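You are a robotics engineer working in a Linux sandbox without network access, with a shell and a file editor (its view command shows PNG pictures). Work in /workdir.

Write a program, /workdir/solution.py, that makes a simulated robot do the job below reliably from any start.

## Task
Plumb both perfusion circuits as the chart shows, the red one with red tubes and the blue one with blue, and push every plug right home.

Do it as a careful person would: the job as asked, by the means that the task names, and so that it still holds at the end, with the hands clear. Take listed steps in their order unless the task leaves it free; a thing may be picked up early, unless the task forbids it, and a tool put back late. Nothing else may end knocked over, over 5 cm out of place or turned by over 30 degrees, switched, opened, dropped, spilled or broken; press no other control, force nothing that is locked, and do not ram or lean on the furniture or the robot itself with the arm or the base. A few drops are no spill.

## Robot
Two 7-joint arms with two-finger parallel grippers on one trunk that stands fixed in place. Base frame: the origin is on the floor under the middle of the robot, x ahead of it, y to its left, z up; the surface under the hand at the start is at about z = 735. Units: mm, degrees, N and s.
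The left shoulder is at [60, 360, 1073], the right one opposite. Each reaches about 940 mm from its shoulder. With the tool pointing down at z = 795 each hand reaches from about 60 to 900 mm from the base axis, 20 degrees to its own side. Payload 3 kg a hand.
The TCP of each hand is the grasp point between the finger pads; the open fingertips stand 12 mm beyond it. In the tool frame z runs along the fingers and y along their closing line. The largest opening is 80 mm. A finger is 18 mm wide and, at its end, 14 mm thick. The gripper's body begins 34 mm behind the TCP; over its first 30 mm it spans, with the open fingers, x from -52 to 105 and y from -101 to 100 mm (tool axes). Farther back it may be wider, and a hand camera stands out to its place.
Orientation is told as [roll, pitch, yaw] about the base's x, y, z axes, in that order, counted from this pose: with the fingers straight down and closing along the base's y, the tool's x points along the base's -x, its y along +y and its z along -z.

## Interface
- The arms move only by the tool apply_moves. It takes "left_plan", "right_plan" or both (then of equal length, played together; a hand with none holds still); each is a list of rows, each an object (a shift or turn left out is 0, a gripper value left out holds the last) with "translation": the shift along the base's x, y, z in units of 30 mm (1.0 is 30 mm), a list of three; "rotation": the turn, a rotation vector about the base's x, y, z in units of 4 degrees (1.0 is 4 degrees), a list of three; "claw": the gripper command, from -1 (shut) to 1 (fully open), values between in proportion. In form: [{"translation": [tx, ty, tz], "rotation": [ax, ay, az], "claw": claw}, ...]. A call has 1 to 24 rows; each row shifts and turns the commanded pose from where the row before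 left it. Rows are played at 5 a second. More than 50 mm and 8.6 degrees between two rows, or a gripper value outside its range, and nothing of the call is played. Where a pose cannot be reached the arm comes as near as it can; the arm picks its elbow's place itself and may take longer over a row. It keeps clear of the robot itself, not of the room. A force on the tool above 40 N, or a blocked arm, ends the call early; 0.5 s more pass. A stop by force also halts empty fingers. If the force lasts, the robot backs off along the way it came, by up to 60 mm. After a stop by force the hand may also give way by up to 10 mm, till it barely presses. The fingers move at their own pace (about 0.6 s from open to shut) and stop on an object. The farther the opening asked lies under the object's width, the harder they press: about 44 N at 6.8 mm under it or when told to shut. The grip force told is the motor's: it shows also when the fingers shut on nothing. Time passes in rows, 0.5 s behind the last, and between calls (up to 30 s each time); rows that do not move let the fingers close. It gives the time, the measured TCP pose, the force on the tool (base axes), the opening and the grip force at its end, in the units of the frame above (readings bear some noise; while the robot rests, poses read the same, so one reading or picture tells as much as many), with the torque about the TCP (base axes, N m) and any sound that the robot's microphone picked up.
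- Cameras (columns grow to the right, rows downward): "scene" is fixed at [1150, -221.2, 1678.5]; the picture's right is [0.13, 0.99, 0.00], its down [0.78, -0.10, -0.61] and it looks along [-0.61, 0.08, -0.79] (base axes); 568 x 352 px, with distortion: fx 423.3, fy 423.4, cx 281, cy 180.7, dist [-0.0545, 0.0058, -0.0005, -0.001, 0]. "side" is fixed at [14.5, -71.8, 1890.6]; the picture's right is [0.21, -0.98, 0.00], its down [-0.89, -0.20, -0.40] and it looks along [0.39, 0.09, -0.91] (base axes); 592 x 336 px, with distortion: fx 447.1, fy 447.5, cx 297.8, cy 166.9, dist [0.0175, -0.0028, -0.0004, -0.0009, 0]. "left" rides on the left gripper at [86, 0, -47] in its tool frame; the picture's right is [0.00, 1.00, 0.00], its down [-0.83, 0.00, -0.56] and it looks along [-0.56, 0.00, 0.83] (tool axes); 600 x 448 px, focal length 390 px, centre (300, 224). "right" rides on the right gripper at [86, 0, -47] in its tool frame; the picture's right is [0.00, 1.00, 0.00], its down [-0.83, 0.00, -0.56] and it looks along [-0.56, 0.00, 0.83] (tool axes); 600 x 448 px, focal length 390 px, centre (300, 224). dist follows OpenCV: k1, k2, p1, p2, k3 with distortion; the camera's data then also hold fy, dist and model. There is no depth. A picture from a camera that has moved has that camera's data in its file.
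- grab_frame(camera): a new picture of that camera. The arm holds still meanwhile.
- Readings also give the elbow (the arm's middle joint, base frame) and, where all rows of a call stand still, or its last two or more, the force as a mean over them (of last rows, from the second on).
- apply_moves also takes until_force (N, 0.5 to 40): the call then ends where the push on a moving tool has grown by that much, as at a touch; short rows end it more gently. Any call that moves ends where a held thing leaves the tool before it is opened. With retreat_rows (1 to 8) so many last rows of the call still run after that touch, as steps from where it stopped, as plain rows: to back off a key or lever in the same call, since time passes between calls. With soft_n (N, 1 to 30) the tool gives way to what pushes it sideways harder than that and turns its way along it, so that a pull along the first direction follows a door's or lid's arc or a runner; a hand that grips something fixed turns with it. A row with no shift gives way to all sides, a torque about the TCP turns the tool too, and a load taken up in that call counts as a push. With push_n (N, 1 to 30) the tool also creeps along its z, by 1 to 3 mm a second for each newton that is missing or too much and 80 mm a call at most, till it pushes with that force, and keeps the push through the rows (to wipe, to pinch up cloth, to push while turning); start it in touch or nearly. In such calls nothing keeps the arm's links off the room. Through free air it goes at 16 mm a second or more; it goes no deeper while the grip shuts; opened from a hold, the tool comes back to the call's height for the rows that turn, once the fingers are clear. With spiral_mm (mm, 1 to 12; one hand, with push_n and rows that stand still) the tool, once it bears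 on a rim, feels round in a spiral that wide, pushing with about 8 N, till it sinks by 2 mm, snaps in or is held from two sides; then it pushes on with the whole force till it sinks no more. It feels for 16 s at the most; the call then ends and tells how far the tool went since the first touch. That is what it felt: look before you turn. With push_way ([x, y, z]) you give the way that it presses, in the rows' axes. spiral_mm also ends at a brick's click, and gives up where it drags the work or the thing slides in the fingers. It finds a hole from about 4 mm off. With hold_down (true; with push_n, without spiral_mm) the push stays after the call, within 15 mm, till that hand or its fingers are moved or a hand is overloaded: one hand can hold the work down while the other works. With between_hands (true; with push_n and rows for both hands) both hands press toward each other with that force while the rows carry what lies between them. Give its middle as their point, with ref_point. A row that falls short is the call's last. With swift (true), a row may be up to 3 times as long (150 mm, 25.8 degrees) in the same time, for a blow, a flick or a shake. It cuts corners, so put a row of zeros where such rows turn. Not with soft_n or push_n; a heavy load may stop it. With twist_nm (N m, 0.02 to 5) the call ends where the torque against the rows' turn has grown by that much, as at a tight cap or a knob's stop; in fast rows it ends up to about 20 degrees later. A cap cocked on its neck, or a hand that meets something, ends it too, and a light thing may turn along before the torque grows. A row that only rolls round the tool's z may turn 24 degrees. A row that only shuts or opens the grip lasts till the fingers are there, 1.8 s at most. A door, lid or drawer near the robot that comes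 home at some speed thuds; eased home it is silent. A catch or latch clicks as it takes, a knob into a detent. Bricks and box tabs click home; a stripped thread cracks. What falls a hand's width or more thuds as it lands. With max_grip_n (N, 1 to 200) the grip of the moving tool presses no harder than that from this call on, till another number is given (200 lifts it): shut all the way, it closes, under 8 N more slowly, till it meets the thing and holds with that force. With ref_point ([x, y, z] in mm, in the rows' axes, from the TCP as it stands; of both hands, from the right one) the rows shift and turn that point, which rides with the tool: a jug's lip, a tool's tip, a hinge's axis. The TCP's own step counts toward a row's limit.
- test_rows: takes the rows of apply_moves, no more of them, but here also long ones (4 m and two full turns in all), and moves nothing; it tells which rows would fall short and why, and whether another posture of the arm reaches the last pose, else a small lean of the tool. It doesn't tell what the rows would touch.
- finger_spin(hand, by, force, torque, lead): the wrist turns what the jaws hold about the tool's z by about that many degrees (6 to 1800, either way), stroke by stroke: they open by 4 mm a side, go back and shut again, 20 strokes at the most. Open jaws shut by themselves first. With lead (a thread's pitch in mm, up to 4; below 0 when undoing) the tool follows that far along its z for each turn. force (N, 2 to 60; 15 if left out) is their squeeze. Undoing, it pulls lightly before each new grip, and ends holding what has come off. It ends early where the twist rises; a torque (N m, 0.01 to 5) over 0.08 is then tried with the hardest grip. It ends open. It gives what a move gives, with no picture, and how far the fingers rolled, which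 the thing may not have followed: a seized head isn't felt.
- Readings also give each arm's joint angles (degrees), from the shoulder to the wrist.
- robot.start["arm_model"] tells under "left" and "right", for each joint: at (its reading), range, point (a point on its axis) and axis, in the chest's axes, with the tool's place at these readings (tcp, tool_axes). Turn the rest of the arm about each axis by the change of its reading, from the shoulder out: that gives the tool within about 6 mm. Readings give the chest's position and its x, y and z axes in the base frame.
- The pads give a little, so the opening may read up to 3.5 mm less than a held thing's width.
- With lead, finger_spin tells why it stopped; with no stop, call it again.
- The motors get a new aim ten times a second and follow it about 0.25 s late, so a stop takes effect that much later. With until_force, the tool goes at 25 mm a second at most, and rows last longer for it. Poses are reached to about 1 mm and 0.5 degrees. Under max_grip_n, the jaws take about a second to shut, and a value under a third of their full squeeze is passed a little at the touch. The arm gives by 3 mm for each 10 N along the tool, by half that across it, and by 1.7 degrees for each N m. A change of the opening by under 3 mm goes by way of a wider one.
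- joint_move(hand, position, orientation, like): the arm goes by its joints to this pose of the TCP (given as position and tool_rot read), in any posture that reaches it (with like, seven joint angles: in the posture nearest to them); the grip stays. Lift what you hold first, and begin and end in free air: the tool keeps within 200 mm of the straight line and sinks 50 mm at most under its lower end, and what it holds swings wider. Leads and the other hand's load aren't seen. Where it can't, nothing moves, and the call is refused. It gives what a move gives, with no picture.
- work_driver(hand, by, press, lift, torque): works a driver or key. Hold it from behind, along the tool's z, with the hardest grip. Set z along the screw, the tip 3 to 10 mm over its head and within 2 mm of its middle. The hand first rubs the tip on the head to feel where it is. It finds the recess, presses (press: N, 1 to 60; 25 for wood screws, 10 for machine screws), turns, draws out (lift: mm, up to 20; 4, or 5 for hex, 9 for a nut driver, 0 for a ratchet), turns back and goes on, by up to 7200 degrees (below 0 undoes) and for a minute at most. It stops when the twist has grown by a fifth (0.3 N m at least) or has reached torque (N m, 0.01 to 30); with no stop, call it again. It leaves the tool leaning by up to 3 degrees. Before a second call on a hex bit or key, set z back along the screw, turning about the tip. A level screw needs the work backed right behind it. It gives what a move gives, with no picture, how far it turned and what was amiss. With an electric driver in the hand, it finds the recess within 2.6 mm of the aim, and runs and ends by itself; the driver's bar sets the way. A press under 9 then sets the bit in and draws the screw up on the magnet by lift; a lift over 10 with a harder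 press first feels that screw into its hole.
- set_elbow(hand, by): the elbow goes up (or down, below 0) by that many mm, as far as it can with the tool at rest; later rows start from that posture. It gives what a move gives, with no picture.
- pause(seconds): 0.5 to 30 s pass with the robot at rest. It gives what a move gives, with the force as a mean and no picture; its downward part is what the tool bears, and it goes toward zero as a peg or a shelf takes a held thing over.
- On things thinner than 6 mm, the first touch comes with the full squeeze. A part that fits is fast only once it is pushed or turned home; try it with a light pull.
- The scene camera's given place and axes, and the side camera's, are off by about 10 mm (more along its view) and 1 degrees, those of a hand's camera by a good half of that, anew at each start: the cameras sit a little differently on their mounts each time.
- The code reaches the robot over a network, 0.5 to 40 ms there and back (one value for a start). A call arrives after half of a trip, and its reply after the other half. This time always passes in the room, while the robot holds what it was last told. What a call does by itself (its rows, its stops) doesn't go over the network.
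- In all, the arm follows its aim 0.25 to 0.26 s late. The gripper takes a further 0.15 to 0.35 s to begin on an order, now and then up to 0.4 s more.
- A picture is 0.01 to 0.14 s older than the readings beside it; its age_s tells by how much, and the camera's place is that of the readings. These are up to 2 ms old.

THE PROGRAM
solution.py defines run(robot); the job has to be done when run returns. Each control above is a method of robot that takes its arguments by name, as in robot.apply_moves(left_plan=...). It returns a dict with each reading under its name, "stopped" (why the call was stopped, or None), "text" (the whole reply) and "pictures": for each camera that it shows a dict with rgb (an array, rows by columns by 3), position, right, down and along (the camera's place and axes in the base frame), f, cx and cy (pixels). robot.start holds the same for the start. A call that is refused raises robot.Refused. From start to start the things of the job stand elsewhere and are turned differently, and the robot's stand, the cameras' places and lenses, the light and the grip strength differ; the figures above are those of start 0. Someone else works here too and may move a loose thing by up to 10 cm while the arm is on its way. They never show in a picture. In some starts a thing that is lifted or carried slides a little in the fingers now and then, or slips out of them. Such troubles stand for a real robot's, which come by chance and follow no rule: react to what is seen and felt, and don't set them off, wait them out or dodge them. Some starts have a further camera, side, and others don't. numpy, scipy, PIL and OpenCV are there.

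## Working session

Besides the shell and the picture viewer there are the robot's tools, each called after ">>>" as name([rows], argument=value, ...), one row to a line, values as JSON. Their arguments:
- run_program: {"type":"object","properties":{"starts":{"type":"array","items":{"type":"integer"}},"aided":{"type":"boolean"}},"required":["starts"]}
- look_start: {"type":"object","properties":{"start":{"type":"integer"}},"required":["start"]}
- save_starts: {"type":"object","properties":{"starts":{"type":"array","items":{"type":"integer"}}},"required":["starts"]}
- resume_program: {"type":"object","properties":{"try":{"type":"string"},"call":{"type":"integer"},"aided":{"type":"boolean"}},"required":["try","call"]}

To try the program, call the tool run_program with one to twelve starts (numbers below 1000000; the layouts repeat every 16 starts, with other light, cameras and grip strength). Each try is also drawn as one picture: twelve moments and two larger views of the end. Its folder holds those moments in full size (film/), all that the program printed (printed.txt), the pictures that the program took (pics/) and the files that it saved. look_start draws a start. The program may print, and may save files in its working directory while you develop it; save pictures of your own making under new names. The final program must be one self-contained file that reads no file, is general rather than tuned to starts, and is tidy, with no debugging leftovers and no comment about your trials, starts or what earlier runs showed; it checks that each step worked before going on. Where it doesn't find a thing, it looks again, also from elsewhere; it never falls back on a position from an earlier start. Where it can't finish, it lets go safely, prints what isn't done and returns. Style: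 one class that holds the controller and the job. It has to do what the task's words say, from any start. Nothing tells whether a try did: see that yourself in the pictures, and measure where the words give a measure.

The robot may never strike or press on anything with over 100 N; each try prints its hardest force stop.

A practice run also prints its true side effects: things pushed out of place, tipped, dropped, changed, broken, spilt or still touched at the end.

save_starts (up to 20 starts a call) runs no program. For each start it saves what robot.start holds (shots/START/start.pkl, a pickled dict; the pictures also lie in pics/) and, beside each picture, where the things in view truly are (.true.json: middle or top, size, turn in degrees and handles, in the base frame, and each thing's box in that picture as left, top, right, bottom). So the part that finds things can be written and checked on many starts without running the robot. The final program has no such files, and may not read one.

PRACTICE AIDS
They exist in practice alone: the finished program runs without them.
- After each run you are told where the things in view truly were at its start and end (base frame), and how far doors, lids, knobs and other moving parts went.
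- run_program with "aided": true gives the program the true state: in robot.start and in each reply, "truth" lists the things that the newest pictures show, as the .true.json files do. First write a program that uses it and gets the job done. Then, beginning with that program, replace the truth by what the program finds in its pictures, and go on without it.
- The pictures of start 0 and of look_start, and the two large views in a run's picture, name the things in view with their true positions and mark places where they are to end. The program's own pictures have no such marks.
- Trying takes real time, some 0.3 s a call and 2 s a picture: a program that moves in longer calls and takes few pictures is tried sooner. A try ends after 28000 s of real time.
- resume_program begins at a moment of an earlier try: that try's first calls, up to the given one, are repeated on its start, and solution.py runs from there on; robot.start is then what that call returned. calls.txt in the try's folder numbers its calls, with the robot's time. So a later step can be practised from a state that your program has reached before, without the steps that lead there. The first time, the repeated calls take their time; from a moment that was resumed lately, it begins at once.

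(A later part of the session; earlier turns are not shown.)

View /workdir/v/scenes0.png

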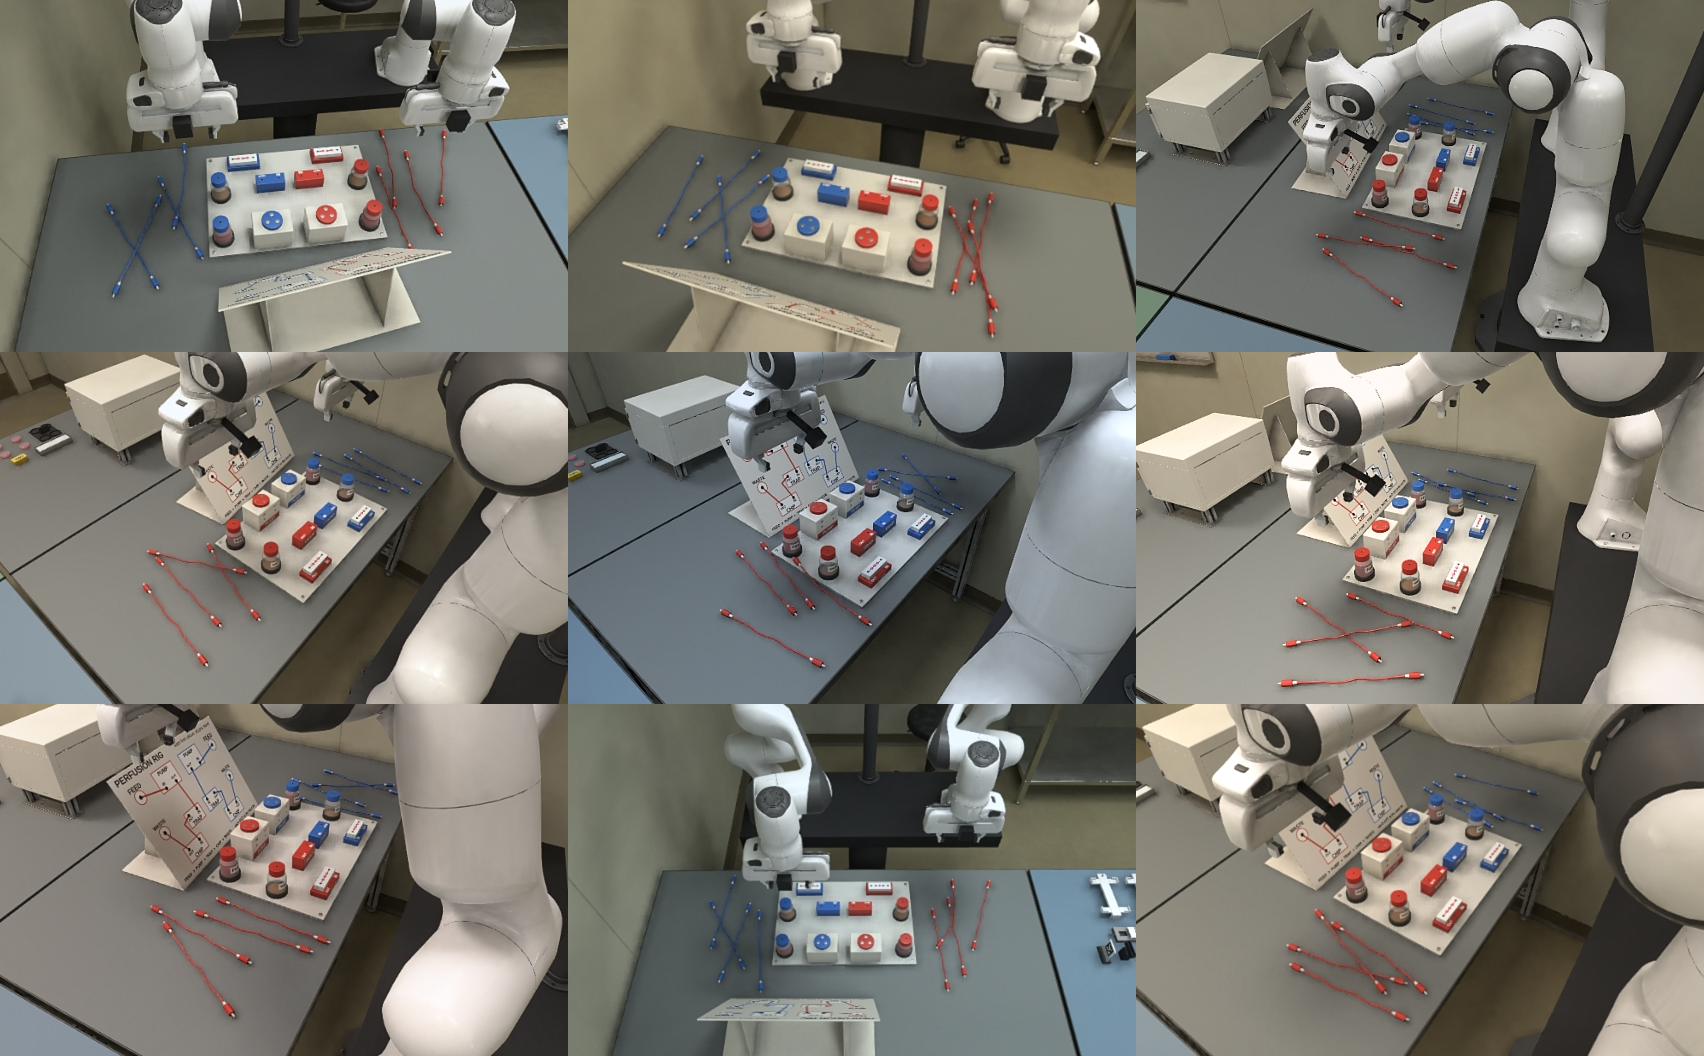

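View /workdir/v/scenes1.png

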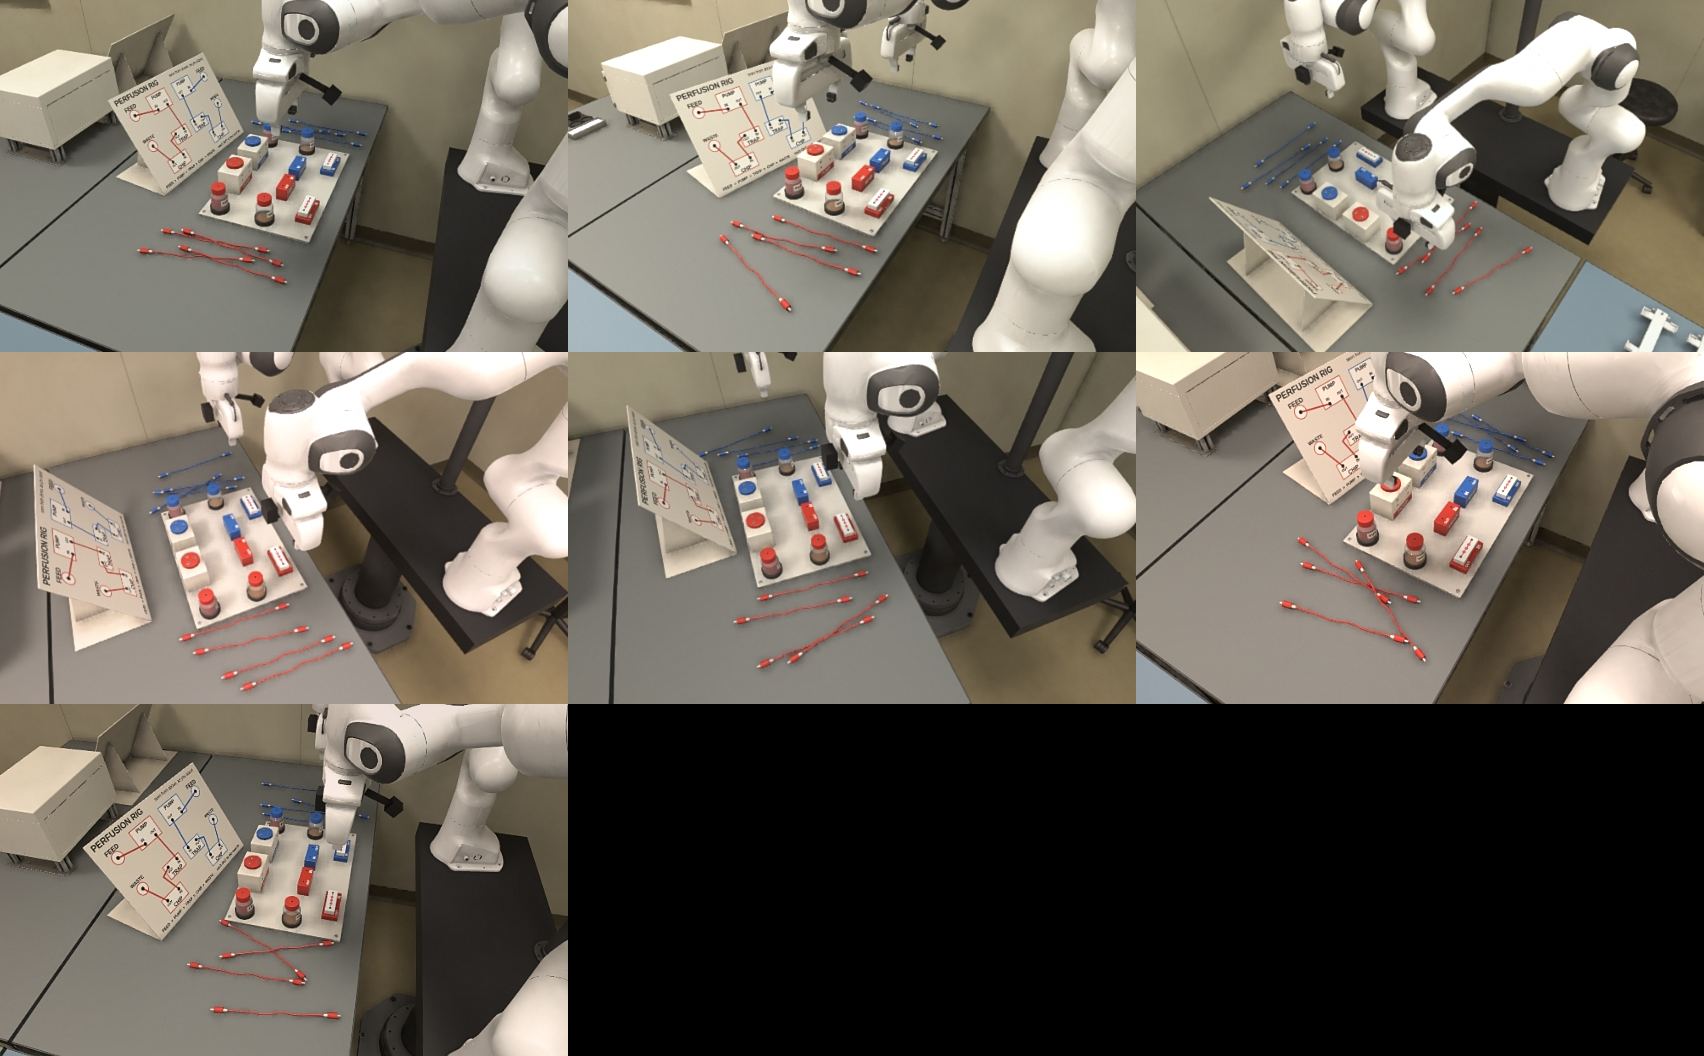

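View /workdir/v/s0.png

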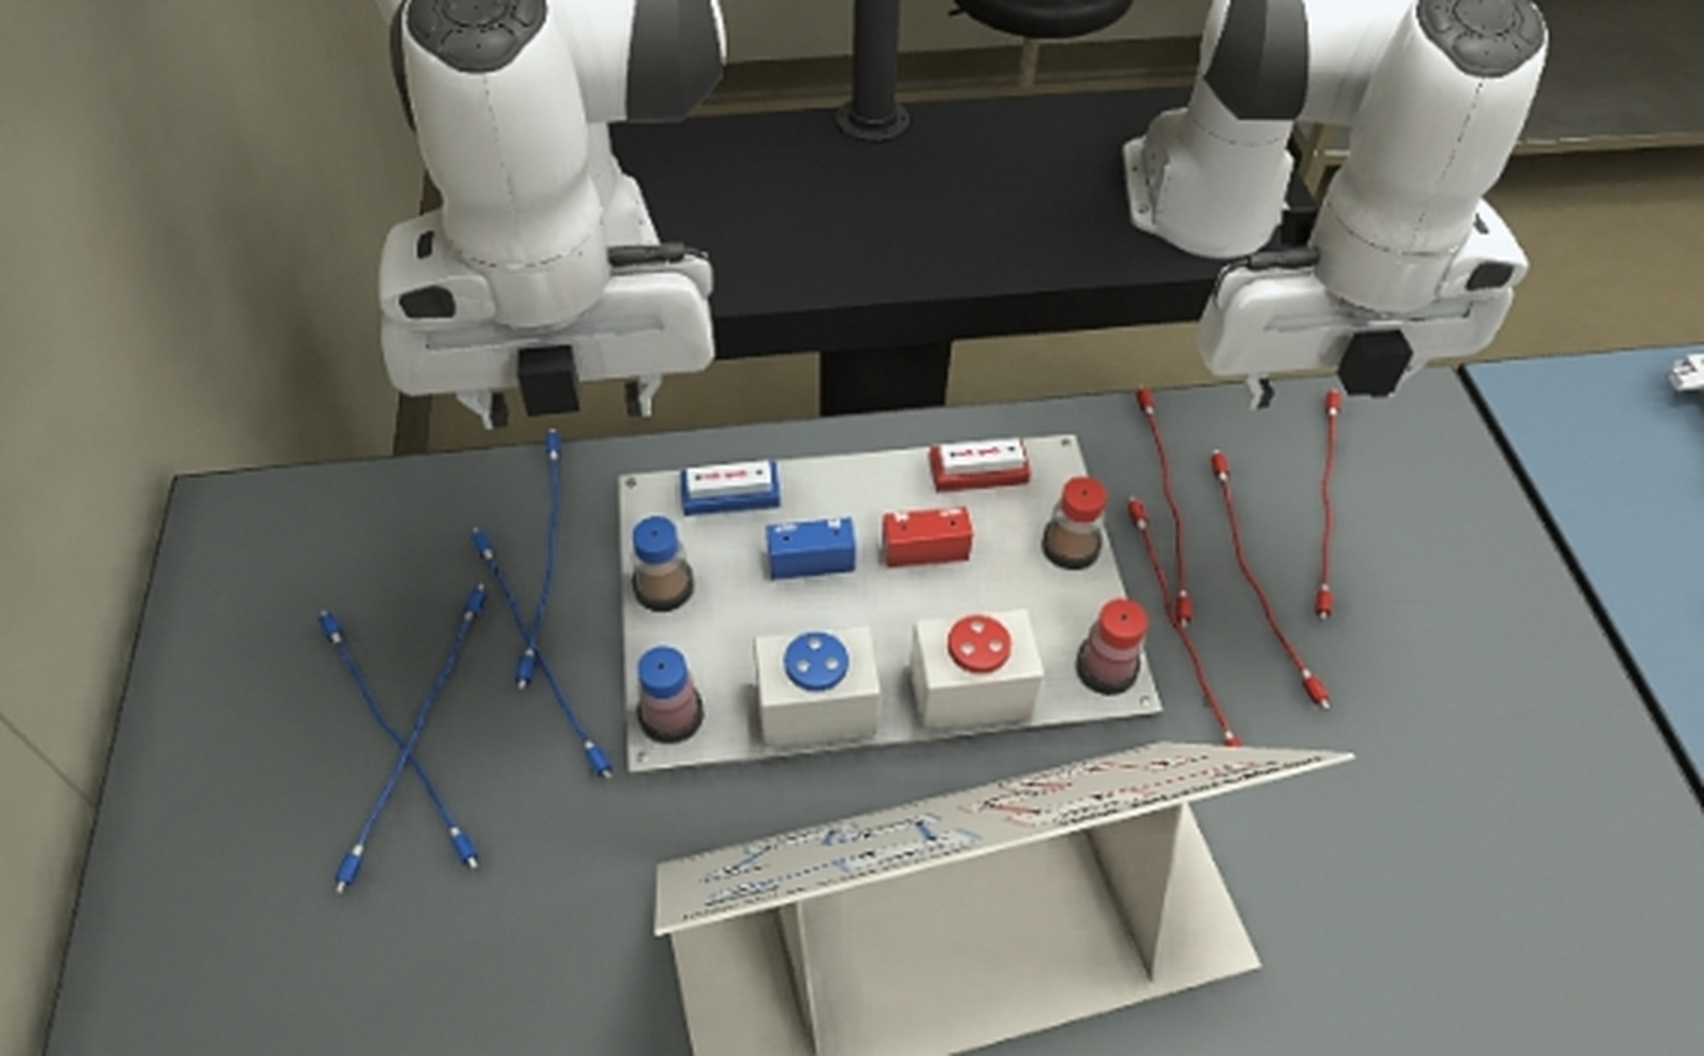

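View /workdir/v/sd0.png

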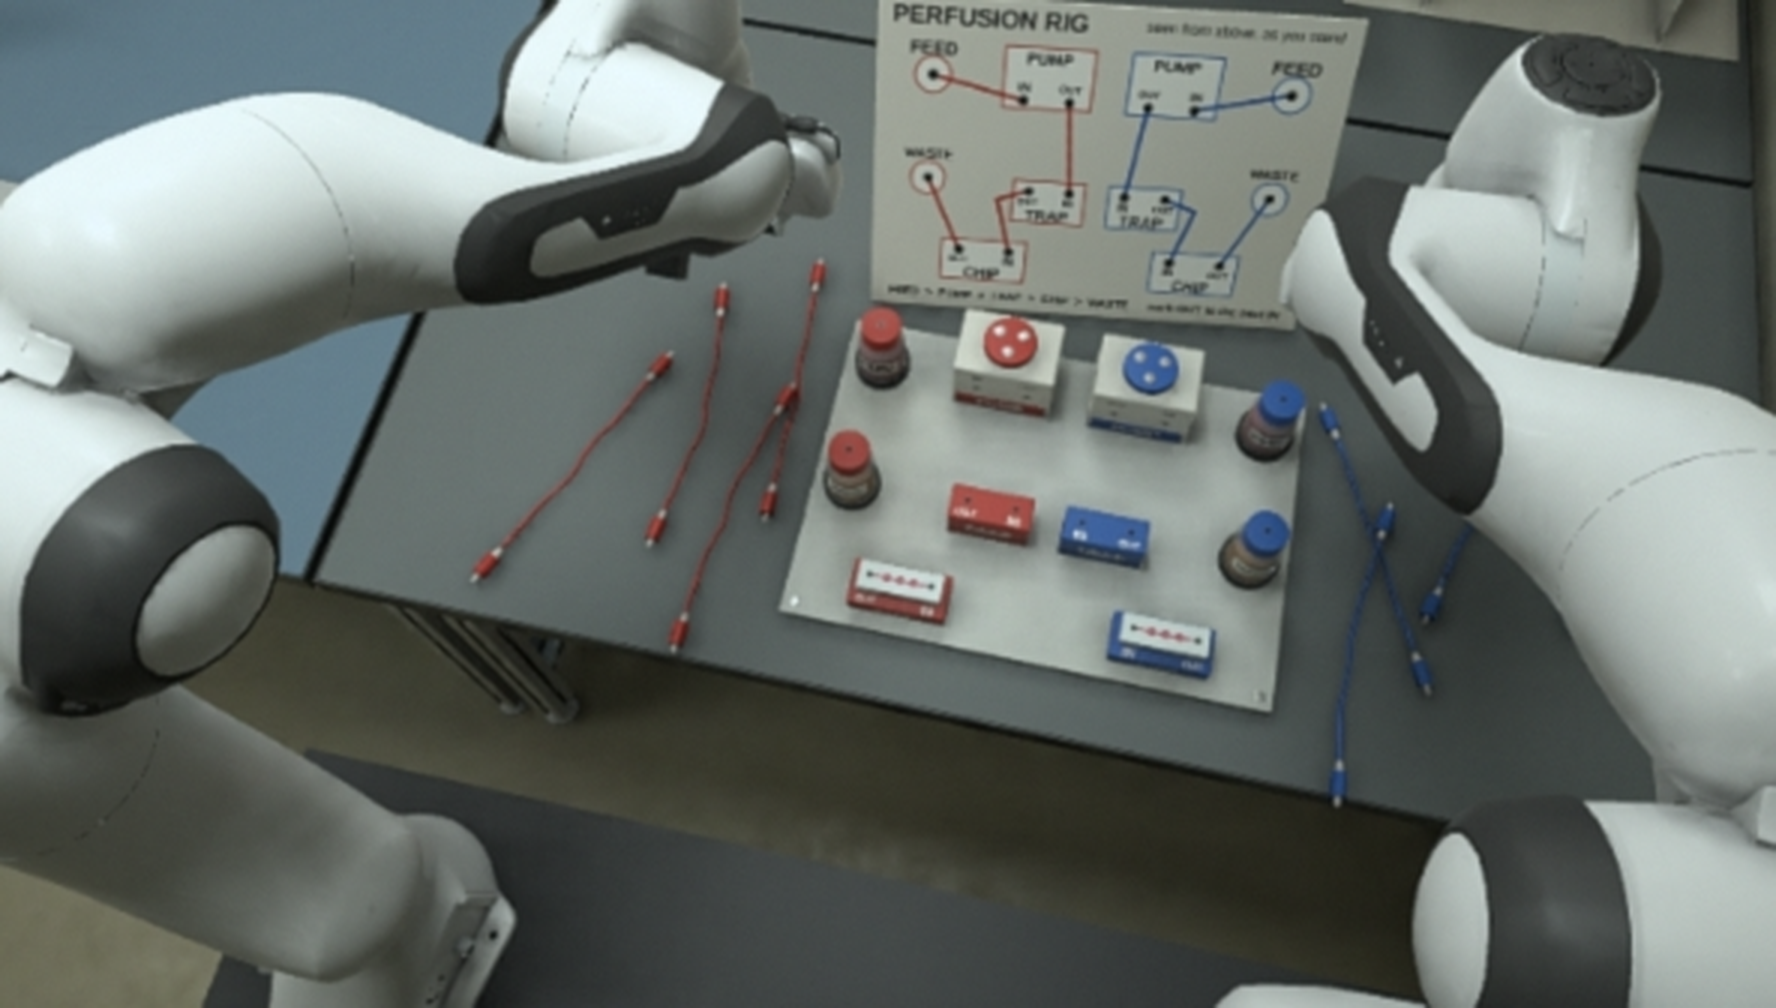

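```bash
cd /workdir; python3 -c "
from PIL import Image
import os
for cam in ['side','left','right']:
  ims=[Image.open(f'shots/{i}/pics/000_{cam}.png') for i in range(16)]
  W=max(i.size[0] for i in ims);H=max(i.size[1] for i in ims)
  for k in range(2):
    m=Image.new('RGB',(W*3,H*3))
    for j,i in enumerate(ims[k*9:k*9+9]): m.paste(i,((j%3)*W,(j//3)*H))
    m.save(f'v/{cam}{k}.png')
import json,glob,collections
for s in range(16):
  names=collections.Counter()
  for c in ['scene','side','left','right']:
    d=json.load(open(f'shots/{s}/pics/000_{c}.true.json'))
    names.update(t['name'] for t in d['things'])
  import pickle
  st=pickle.load(open(f'shots/{s}/start.pkl','rb'))
  print(s,dict(names),st['left_position'],st['right_position'],st['left_tool_rot'],st['chest position'], d['things'][1]['centre'])
"
```

```text
0 {'red tube': 16, 'red plug': 32, 'blue tube': 8, 'blue plug': 8} [589.1, 202.1, 1030.3] [565.5, -322.0, 1051.7] [0.0, 0.0, 0.0] [-0.1, 0.2, 1073.1] [468.0, 158.0, 741.0]
1 {'red tube': 16, 'red plug': 32, 'blue tube': 8, 'blue plug': 8} [564.3, 265.6, 1080.9] [516.3, -201.2, 1037.5] [0.0, 0.0, 0.0] [0.2, -0.1, 1073.2] [552.0, 192.0, 742.0]
2 {'red tube': 16, 'red plug': 32, 'blue tube': 8, 'blue plug': 8} [632.4, 277.5, 1011.8] [639.4, -199.6, 1119.5] [0.0, 0.0, 0.0] [-0.1, 0.1, 1073.0] [372.0, 219.0, 741.0]
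3 {'red tube': 16, 'red plug': 32, 'blue tube': 8, 'blue plug': 8} [574.4, 310.9, 1097.8] [574.9, -140.6, 1021.1] [0.0, 0.0, 0.0] [-0.2, -0.2, 1073.0] [556.0, 296.0, 741.0]
4 {'red tube': 16, 'red plug': 32, 'blue tube': 8, 'blue plug': 8} [603.6, 205.9, 1094.0] [531.9, -247.9, 1045.8] [0.0, 0.0, 0.0] [0.1, 0.0, 1073.0] [519.0, 241.0, 741.0]
5 {'red tube': 16, 'red plug': 32, 'blue tube': 8, 'blue plug': 8} [611.6, 188.6, 1023.9] [538.5, -273.7, 1085.7] [0.0, 0.0, 0.0] [0.1, 0.1, 1072.9] [370.0, 188.0, 741.0]
6 {'red tube': 16, 'red plug': 32, 'blue tube': 8, 'blue plug': 8} [685.7, 103.9, 1087.0] [499.5, -371.1, 1035.8] [0.0, 0.0, 0.0] [0.1, -0.1, 1072.8] [298.0, 124.0, 741.0]
7 {'red tube': 16, 'red plug': 32, 'blue tube': 8, 'blue plug': 8} [482.6, 209.9, 1103.9] [639.9, -231.3, 1115.9] [0.0, 0.0, 0.0] [-0.1, 0.1, 1073.0] [494.0, 194.0, 741.0]
8 {'red tube': 16, 'red plug': 32, 'blue tube': 8, 'blue plug': 8} [607.5, 313.1, 1103.6] [542.8, -292.2, 1032.2] [0.0, 0.0, 0.0] [-0.2, -0.0, 1073.0] [478.0, 307.0, 741.0]
9 {'red tube': 16, 'red plug': 32, 'blue tube': 8, 'blue plug': 8} [525.3, 164.9, 1102.3] [617.3, -288.3, 1057.4] [0.0, 0.0, 0.0] [0.0, 0.0, 1073.0] [566.0, 186.0, 741.0]
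10 {'red tube': 16, 'red plug': 32, 'blue tube': 8, 'blue plug': 8} [520.0, 277.4, 1089.1] [522.3, -120.6, 1049.0] [0.0, 0.0, 0.0] [-0.0, 0.1, 1073.0] [405.0, 261.0, 741.0]
11 {'red tube': 16, 'red plug': 32, 'blue tube': 8, 'blue plug': 8} [657.9, 167.9, 1020.1] [486.1, -314.4, 1115.2] [0.0, 0.0, 0.0] [0.1, -0.1, 1073.2] [296.0, 131.0, 741.0]
12 {'red tube': 16, 'red plug': 32, 'blue tube': 8, 'blue plug': 8} [537.6, 176.8, 1026.5] [552.6, -185.1, 1044.8] [0.0, 0.0, 0.0] [0.2, -0.2, 1072.8] [554.0, 198.0, 741.0]
13 {'red tube': 16, 'red plug': 32, 'blue tube': 8, 'blue plug': 8} [488.6, 178.7, 1051.9] [587.1, -265.8, 1043.8] [0.0, 0.0, 0.0] [0.0, -0.1, 1072.9] [463.0, 219.0, 741.0]
14 {'red tube': 16, 'red plug': 32, 'blue tube': 8, 'blue plug': 8} [510.1, 158.3, 1055.1] [488.7, -231.6, 1060.3] [0.0, 0.0, 0.0] [-0.1, 0.0, 1073.0] [455.0, 225.0, 741.0]
15 {'red tube': 16, 'red plug': 32, 'blue tube': 8, 'blue plug': 8} [408.2, 43.6, 1079.4] [496.3, -369.3, 1040.9] [0.0, 0.0, 0.0] [-0.0, 0.0, 1073.1] [399.0, 84.0, 741.0]
```

View /workdir/v/side0.png

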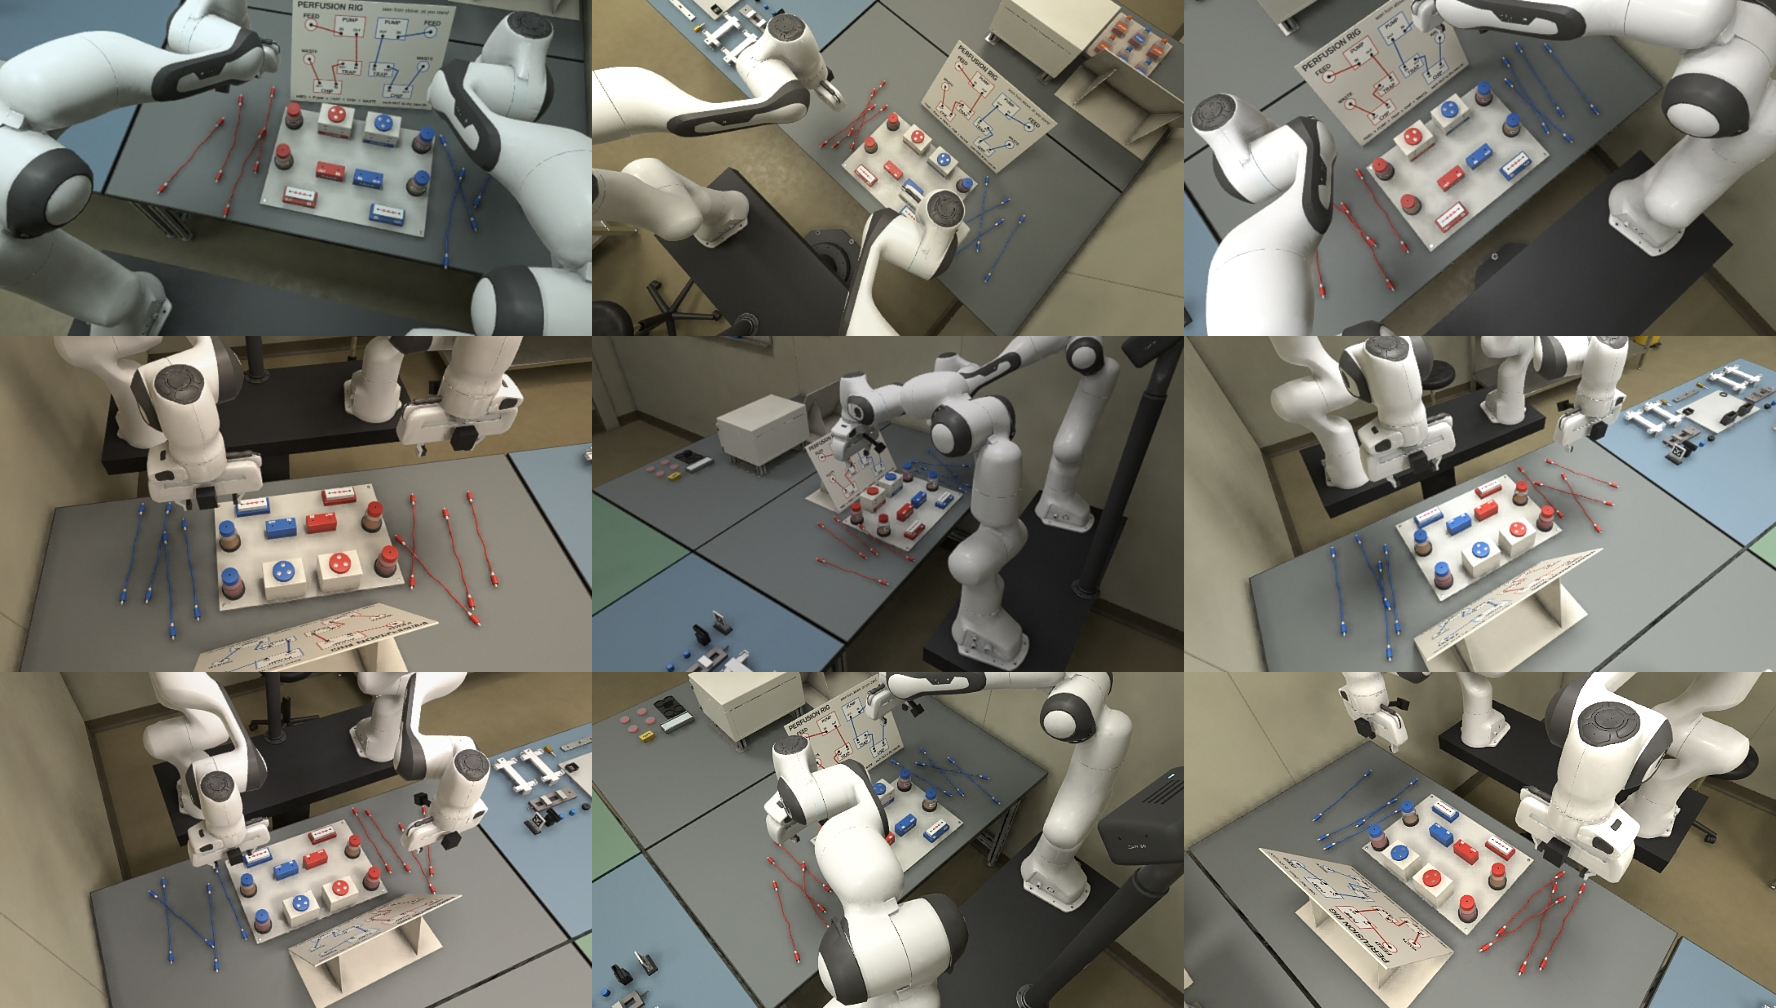

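View /workdir/v/left0.png

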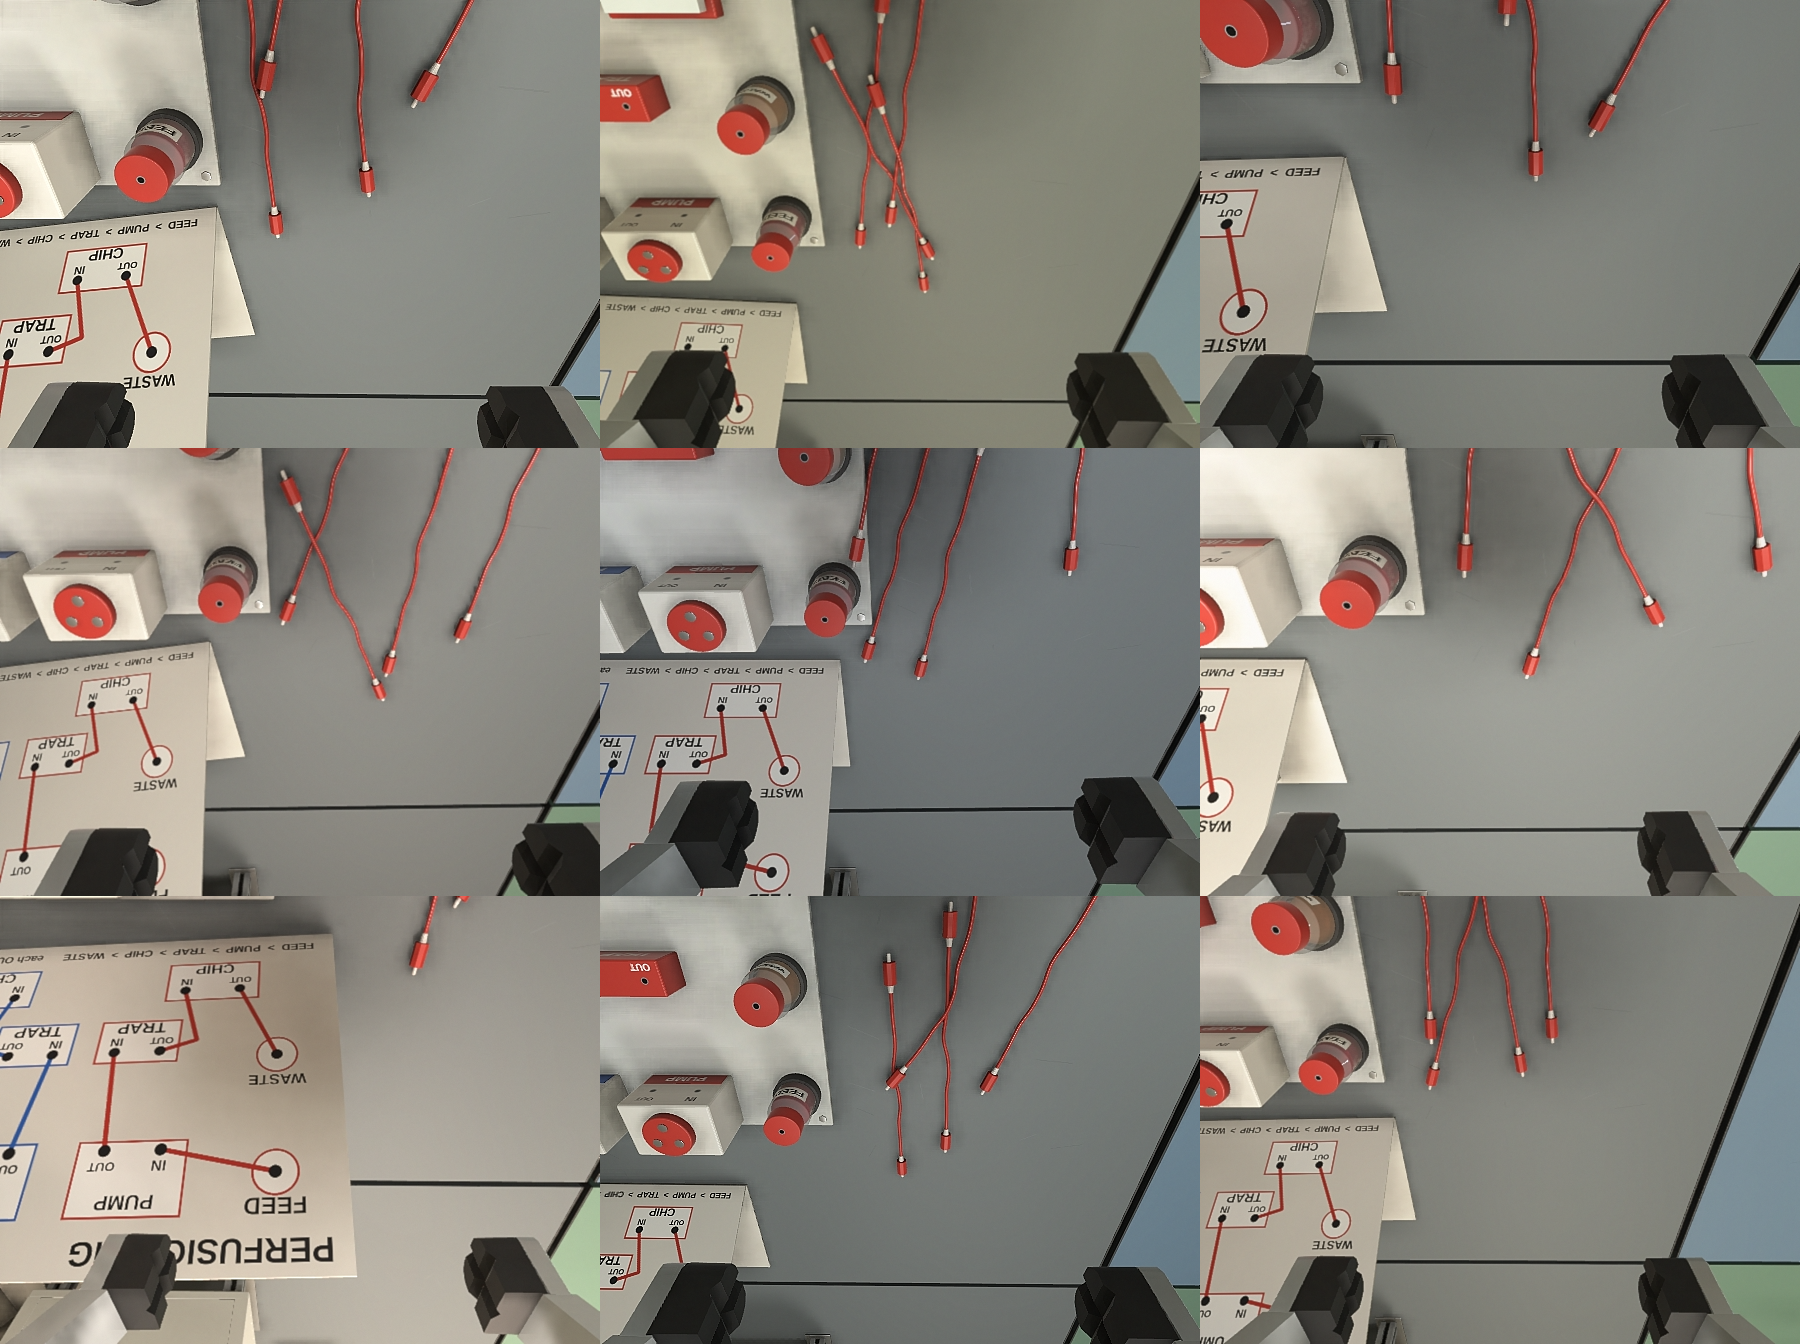

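```bash
mkdir -p /workdir/dev; cd /workdir; cat > dev/base.py <<'EOF'
import time, pickle, os
import numpy as np, cv2
from scipy.spatial.transform import Rotation as Rot
R0=np.diag([-1.,1,-1])
def rpy2R(r): return Rot.from_euler('xyz',r,degrees=True).as_matrix()@R0
def R2rpy(R): return Rot.from_matrix(R@R0).as_euler('xyz',degrees=True)
class B:
    def __init__(s,robot):
        s.r=robot; s.last=robot.start; s.n=0; s.log=[]
    def pose(s,h): return np.array(s.last[h+'_position'],float), rpy2R(s.last[h+'_tool_rot'])
    def rows(s,h,p,R,claw=None,step=40,rstep=7.5):
        p0,Ra=s.pose(h)
        d=np.array(p)-p0; w=np.degrees(Rot.from_matrix(R@Ra.T).as_rotvec())
        n=max(1,int(np.ceil(max(np.linalg.norm(d)/step,np.linalg.norm(w)/rstep))))
        row={'translation':list(d/n/30),'rotation':list(w/n/4)}
        if claw is not None: row['claw']=claw
        return [dict(row) for _ in range(n)]
    def call(s,name,**kw):
        t=time.time(); r=getattr(s.r,name)(**kw); dt=time.time()-t
        if 'left_position' in r: s.last=r
        print(name,'%.1fs'%dt,'t',r.get('time'),'stopped',r.get('stopped'),list(r.get('pictures',{}).keys()))
        return r
    def move(s,h,p,R,claw=None,step=40,rstep=7.5,**kw):
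        rows=s.rows(h,p,R,claw,step,rstep)
        for i in range(0,len(rows),24):
            r=s.call('apply_moves',**{h+'_plan':rows[i:i+24]},**kw)
            if r['stopped']: break
        print('  ',h,r[h+'_position'],r[h+'_tool_rot'],'F',r[h+'_force'],'w',r[h+'_grip_width'],r[h+'_joint angles'])
        return r
    def grab(s,c,tag=''):
        r=s.call('grab_frame',camera=c); p=r['pictures'][c]
        d=dict(p); d['cam']=c; d['tag']=tag
        d['state']={k:v for k,v in s.last.items() if k not in('pictures',)}
        s.log.append(d); return p
    def save(s): pickle.dump(s.log,open('log.pkl','wb'))
EOF
cat dev/base.py > solution.py; cat >> solution.py <<'EOF'
def run(robot):
    b=B(robot)
    print(os.getcwd(), os.listdir('.'))
    print([a for a in dir(robot) if not a.startswith('_')])
    r=b.move('right',[400,-420,1080],R0)
    print(r['text']); print(r.keys())
    for p,rpy in [([450,0,1080],[0,30,0]),([400,20,930],[0,20,0]),([330,20,880],[0,0,0]),([430,20,880],[0,-10,0]),([480,30,900],[0,30,0]),([430,120,900],[-25,20,0]),([430,-60,900],[25,20,0])]:
        b.move('left',p,rpy2R(rpy)); r=b.grab('left')
    r=robot.grab_frame(camera='scene'); print(r['text'], r.keys())
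    b.save()
EOF
```

```text
(no output)
```

>>> run_program(starts=[0], aided=true)

```text
start 0: the program ran to its end; ended at 15 s after 16 calls; force stops 0; side effects: none; picture: runs/002_start0/film.png
truly, at the start (base frame, mm): red tube middle [598.0, 164.0, 739.0]; red plug middle [468.0, 158.0, 741.0], turned -88.0 degrees; red plug middle [729.0, 173.0, 741.0], turned -86.0 degrees; red tube middle [458.0, 194.0, 739.0]; red plug middle [328.0, 205.0, 741.0], turned -91.0 degrees; red plug middle [586.0, 169.0, 741.0], turned -104.0 degrees; red tube middle [551.0, 248.0, 739.0]; red plug middle [420.0, 254.0, 741.0], turned -97.0 degrees; red plug middle [680.0, 260.0, 741.0], turned -79.0 degrees; red tube middle [474.0, 347.0, 739.0]; red plug middle [353.0, 398.0, 741.0], turned -113.0 degrees; red plug middle [595.0, 297.0, 741.0], turned -113.0 degrees; blue tube middle [448.0, -388.0, 739.0]; blue plug middle [318.0, -384.0, 741.0], turned -87.0 degrees; blue plug middle [578.0, -406.0, 741.0], turned -100.0 degrees; blue tube middle [552.0, -399.0, 739.0]
truly, at the end (base frame, mm): red tube middle [598.0, 164.0, 739.0]; red plug middle [468.0, 158.0, 741.0], turned -88.0 degrees; red plug middle [729.0, 173.0, 741.0], turned -86.0 degrees; red tube middle [458.0, 194.0, 739.0]; red plug middle [328.0, 205.0, 741.0], turned -91.0 degrees; red plug middle [586.0, 169.0, 741.0], turned -104.0 degrees; red tube middle [551.0, 248.0, 739.0]; red plug middle [420.0, 254.0, 741.0], turned -97.0 degrees; red plug middle [680.0, 260.0, 741.0], turned -79.0 degrees; red tube middle [474.0, 347.0, 739.0]; red plug middle [353.0, 398.0, 741.0], turned -113.0 degrees; red plug middle [595.0, 297.0, 741.0], turned -113.0 degrees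; blue tube middle [448.0, -388.0, 739.0]; blue plug middle [318.0, -384.0, 741.0], turned -87.0 degrees; blue plug middle [578.0, -406.0, 741.0], turned -100.0 degrees; blue tube middle [552.0, -399.0, 739.0]
sp_force: 0.0
left_joint angles: [11.4, 3.2, 5.3, 120.9, -0.3, 55.9, 16.9]
left_elbow: [154.1, 334.0, 1385.0]
right_position: [399.6, -418.7, 1078.3]
right_tool_rot: [0.1, -0.2, 0.0]
right_force: [-0.2, -0.1, 0.6]
right_wrist_torque: [-0.01, 0.03, -0.04]
right_grip_width: 80.2
right_grasp_force: 0.1
right_joint angles: [-4.8, -37.6, -4.6, 152.7, -2.9, 64.7, -7.3]
right_elbow: [-64.1, -355.3, 1374.1]
right joints allow a turn about the tool's z of: [180.0, -250.0]
chest position: [-0.0, 0.2, 1073.1]
chest axes: [[1.0, -0.0001, -0.0001], [0.0001, 1.0, 0.0], [0.0001, 0.0, 1.0]]
dict_keys(['stopped', 'text', 'time', 'left_position', 'left_tool_rot', 'left_force', 'left_wrist_torque', 'left_grip_width', 'left_grasp_force', 'left_joint angles', 'left_elbow', 'right_position', 'right_tool_rot', 'right_force', 'right_wrist_torque', 'right_grip_width', 'right_grasp_force', 'right_joint angles', 'right_elbow', "right joints allow a turn about the tool's z of", 'chest position', 'chest axes', 'truth', 'pictures'])
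apply_moves 1.5s t 3.6 stopped None []
   left [448.9, -1.1, 1080.0] [0.0, 29.8, -0.1] F [0.7, -0.2, 0.8] w 79.9 [21.8, 11.8, 15.8, 101.1, 14.5, 91.6, 35.1]
grab_frame 1.3s t None stopped None ['left']
apply_moves 1.2s t 5.0 stopped None []
   left [400.4, 21.6, 930.1] [-0.3, 20.3, -0.1] F [0.6, 0.3, -0.3] w 79.9 [23.9, 8.5, 16.9, 128.8, 12.7, 59.1, 32.8]
grab_frame 1.2s t None stopped None ['left']
apply_moves 1.4s t 6.9 stopped None []
   left [332.6, 20.6, 880.6] [0.2, -0.2, 0.2] F [0.2, 0.0, 0.0] w 79.9 [30.6, 1.9, 20.4, 149.8, -2.0, 28.4, 53.0]
grab_frame 1.4s t None stopped None ['left']
apply_moves 1.5s t 8.8 stopped None []
   left [428.7, 18.3, 878.7] [0.2, -9.8, 0.0] F [-1.3, -0.2, -0.3] w 79.9 [29.3, 10.0, 13.0, 140.9, -22.6, 23.8, 62.3]
grab_frame 1.2s t None stopped None ['left']
apply_moves 1.6s t 10.7 stopped None []
   left [480.4, 30.4, 900.2] [-0.4, 29.8, -0.3] F [-0.3, 0.2, -0.2] w 79.9 [15.4, 25.6, 19.0, 109.8, 9.0, 70.9, 29.4]
grab_frame 1.1s t None stopped None ['left']
apply_moves 1.5s t 12.9 stopped None []
   left [430.4, 121.8, 901.0] [-25.0, 20.2, 0.0] F [-0.2, -0.4, 0.7] w 79.9 [2.8, 4.2, 21.1, 142.4, 40.4, 49.2, -2.7]
grab_frame 1.4s t None stopped None ['left']
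apply_moves 1.5s t 14.9 stopped None []
   left [428.1, -60.6, 899.0] [25.4, 19.6, 0.5] F [-0.1, 0.0, -0.3] w 79.9 [32.4, 34.4, 20.6, 95.4, -12.3, 84.4, 53.7]
grab_frame 1.2s t None stopped None ['left']
taken dict_keys(['stopped', 'text', 'taken', 'truth', 'pictures'])
```

```bash
cd /workdir; ls -R runs | head -60; head -30 runs/002_start0/printed.txt; cat runs/002_start0/calls.txt | head; python3 -c "
from PIL import Image
import glob
f=sorted(glob.glob('runs/002_start0/pics/*left.png'))
print(f)
ims=[Image.open(x) for x in f]
m=Image.new('RGB',(1800,448*3))
for j,i in enumerate(ims[:9]): m.paste(i,((j%3)*600,(j//3)*448))
m.save('v/m.png')"
```

```text
runs:
002_start0

runs/002_start0:
calls.txt
film
film.png
log.pkl
pics
printed.txt
solution.py

runs/002_start0/film:
00_0s.png
01_0s.png
02_7s.png
03_7s.png
04_7s.png
05_13s.png
06_13s.png
07_15s.png
08_15s.png
09_15s.png
10_15s.png
11_15s.png

runs/002_start0/pics:
000_left.json
000_left.png
000_right.json
000_right.png
000_scene.json
000_scene.png
000_side.json
000_side.png
003_left.json
003_left.png
005_left.json
005_left.png
008_left.json
008_left.png
010_left.json
010_left.png
012_left.json
012_left.png
015_left.json
015_left.png
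017_left.json
017_left.png
018_scene.json
018_scene.png
/workdir/runs/002_start0 ['.link', 'solution.py', 'printed.txt', 'pics']
['Refused', 'start']
apply_moves 1.4s t 1.6 stopped None []
   right [399.6, -418.7, 1078.3] [0.1, -0.2, 0.0] F [-0.2, -0.1, 0.6] w 80.2 [-4.8, -37.6, -4.6, 152.7, -2.9, 64.7, -7.3]
time: 1.6
left_position: [589.3, 202.2, 1030.2]
left_tool_rot: [0.0, 0.0, 0.0]
left_force: [-0.1, -0.2, -0.3]
left_wrist_torque: [0.04, 0.02, -0.01]
left_grip_width: 79.9
left_grasp_force: 0.0
left_joint angles: [11.4, 3.2, 5.3, 120.9, -0.3, 55.9, 16.9]
left_elbow: [154.1, 334.0, 1385.0]
right_position: [399.6, -418.7, 1078.3]
right_tool_rot: [0.1, -0.2, 0.0]
right_force: [-0.2, -0.1, 0.6]
right_wrist_torque: [-0.01, 0.03, -0.04]
right_grip_width: 80.2
right_grasp_force: 0.1
right_joint angles: [-4.8, -37.6, -4.6, 152.7, -2.9, 64.7, -7.3]
right_elbow: [-64.1, -355.3, 1374.1]
right joints allow a turn about the tool's z of: [180.0, -250.0]
chest position: [-0.0, 0.2, 1073.1]
chest axes: [[1.0, -0.0001, -0.0001], [0.0001, 1.0, 0.0], [0.0001, 0.0, 1.0]]
dict_keys(['stopped', 'text', 'time', 'left_position', 'left_tool_rot', 'left_force', 'left_wrist_torque', 'left_grip_width', 'left_grasp_force', 'left_joint angles', 'left_elbow', 'right_position', 'right_tool_rot', 'right_force', 'right_wrist_torque', 'right_grip_width', 'right_grasp_force', 'right_joint angles', 'right_elbow', "right joints allow a turn about the tool's z of", 'chest position', 'chest axes', 'truth', 'pictures'])
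apply_moves 1.5s t 3.6 stopped None []
   left [448.9, -1.1, 1080.0] [0.0, 29.8, -0.1] F [0.7, -0.2, 0.8] w 79.9 [21.8, 11.8, 15.8, 101.1, 14.5, 91.6, 35.1]
grab_frame 1.3s t None stopped None ['left']
apply_moves 1.2s t 5.0 stopped None []
   left [400.4, 21.6, 930.1] [-0.3, 20.3, -0.1] F [0.6, 0.3, -0.3] w 79.9 [23.9, 8.5, 16.9, 128.8, 12.7, 59.1, 32.8]
1 1.6 s apply_moves
2 3.6 s apply_moves
3 3.6 s grab_frame
4 5.0 s apply_moves
5 5.0 s grab_frame
6 6.9 s apply_moves
7 6.9 s grab_frame
8 8.8 s apply_moves
9 8.8 s grab_frame
10 10.7 s apply_moves
['runs/002_start0/pics/000_left.png', 'runs/002_start0/pics/003_left.png', 'runs/002_start0/pics/005_left.png', 'runs/002_start0/pics/008_left.png', 'runs/002_start0/pics/010_left.png', 'runs/002_start0/pics/012_left.png', 'runs/002_start0/pics/015_left.png', 'runs/002_start0/pics/017_left.png']
```

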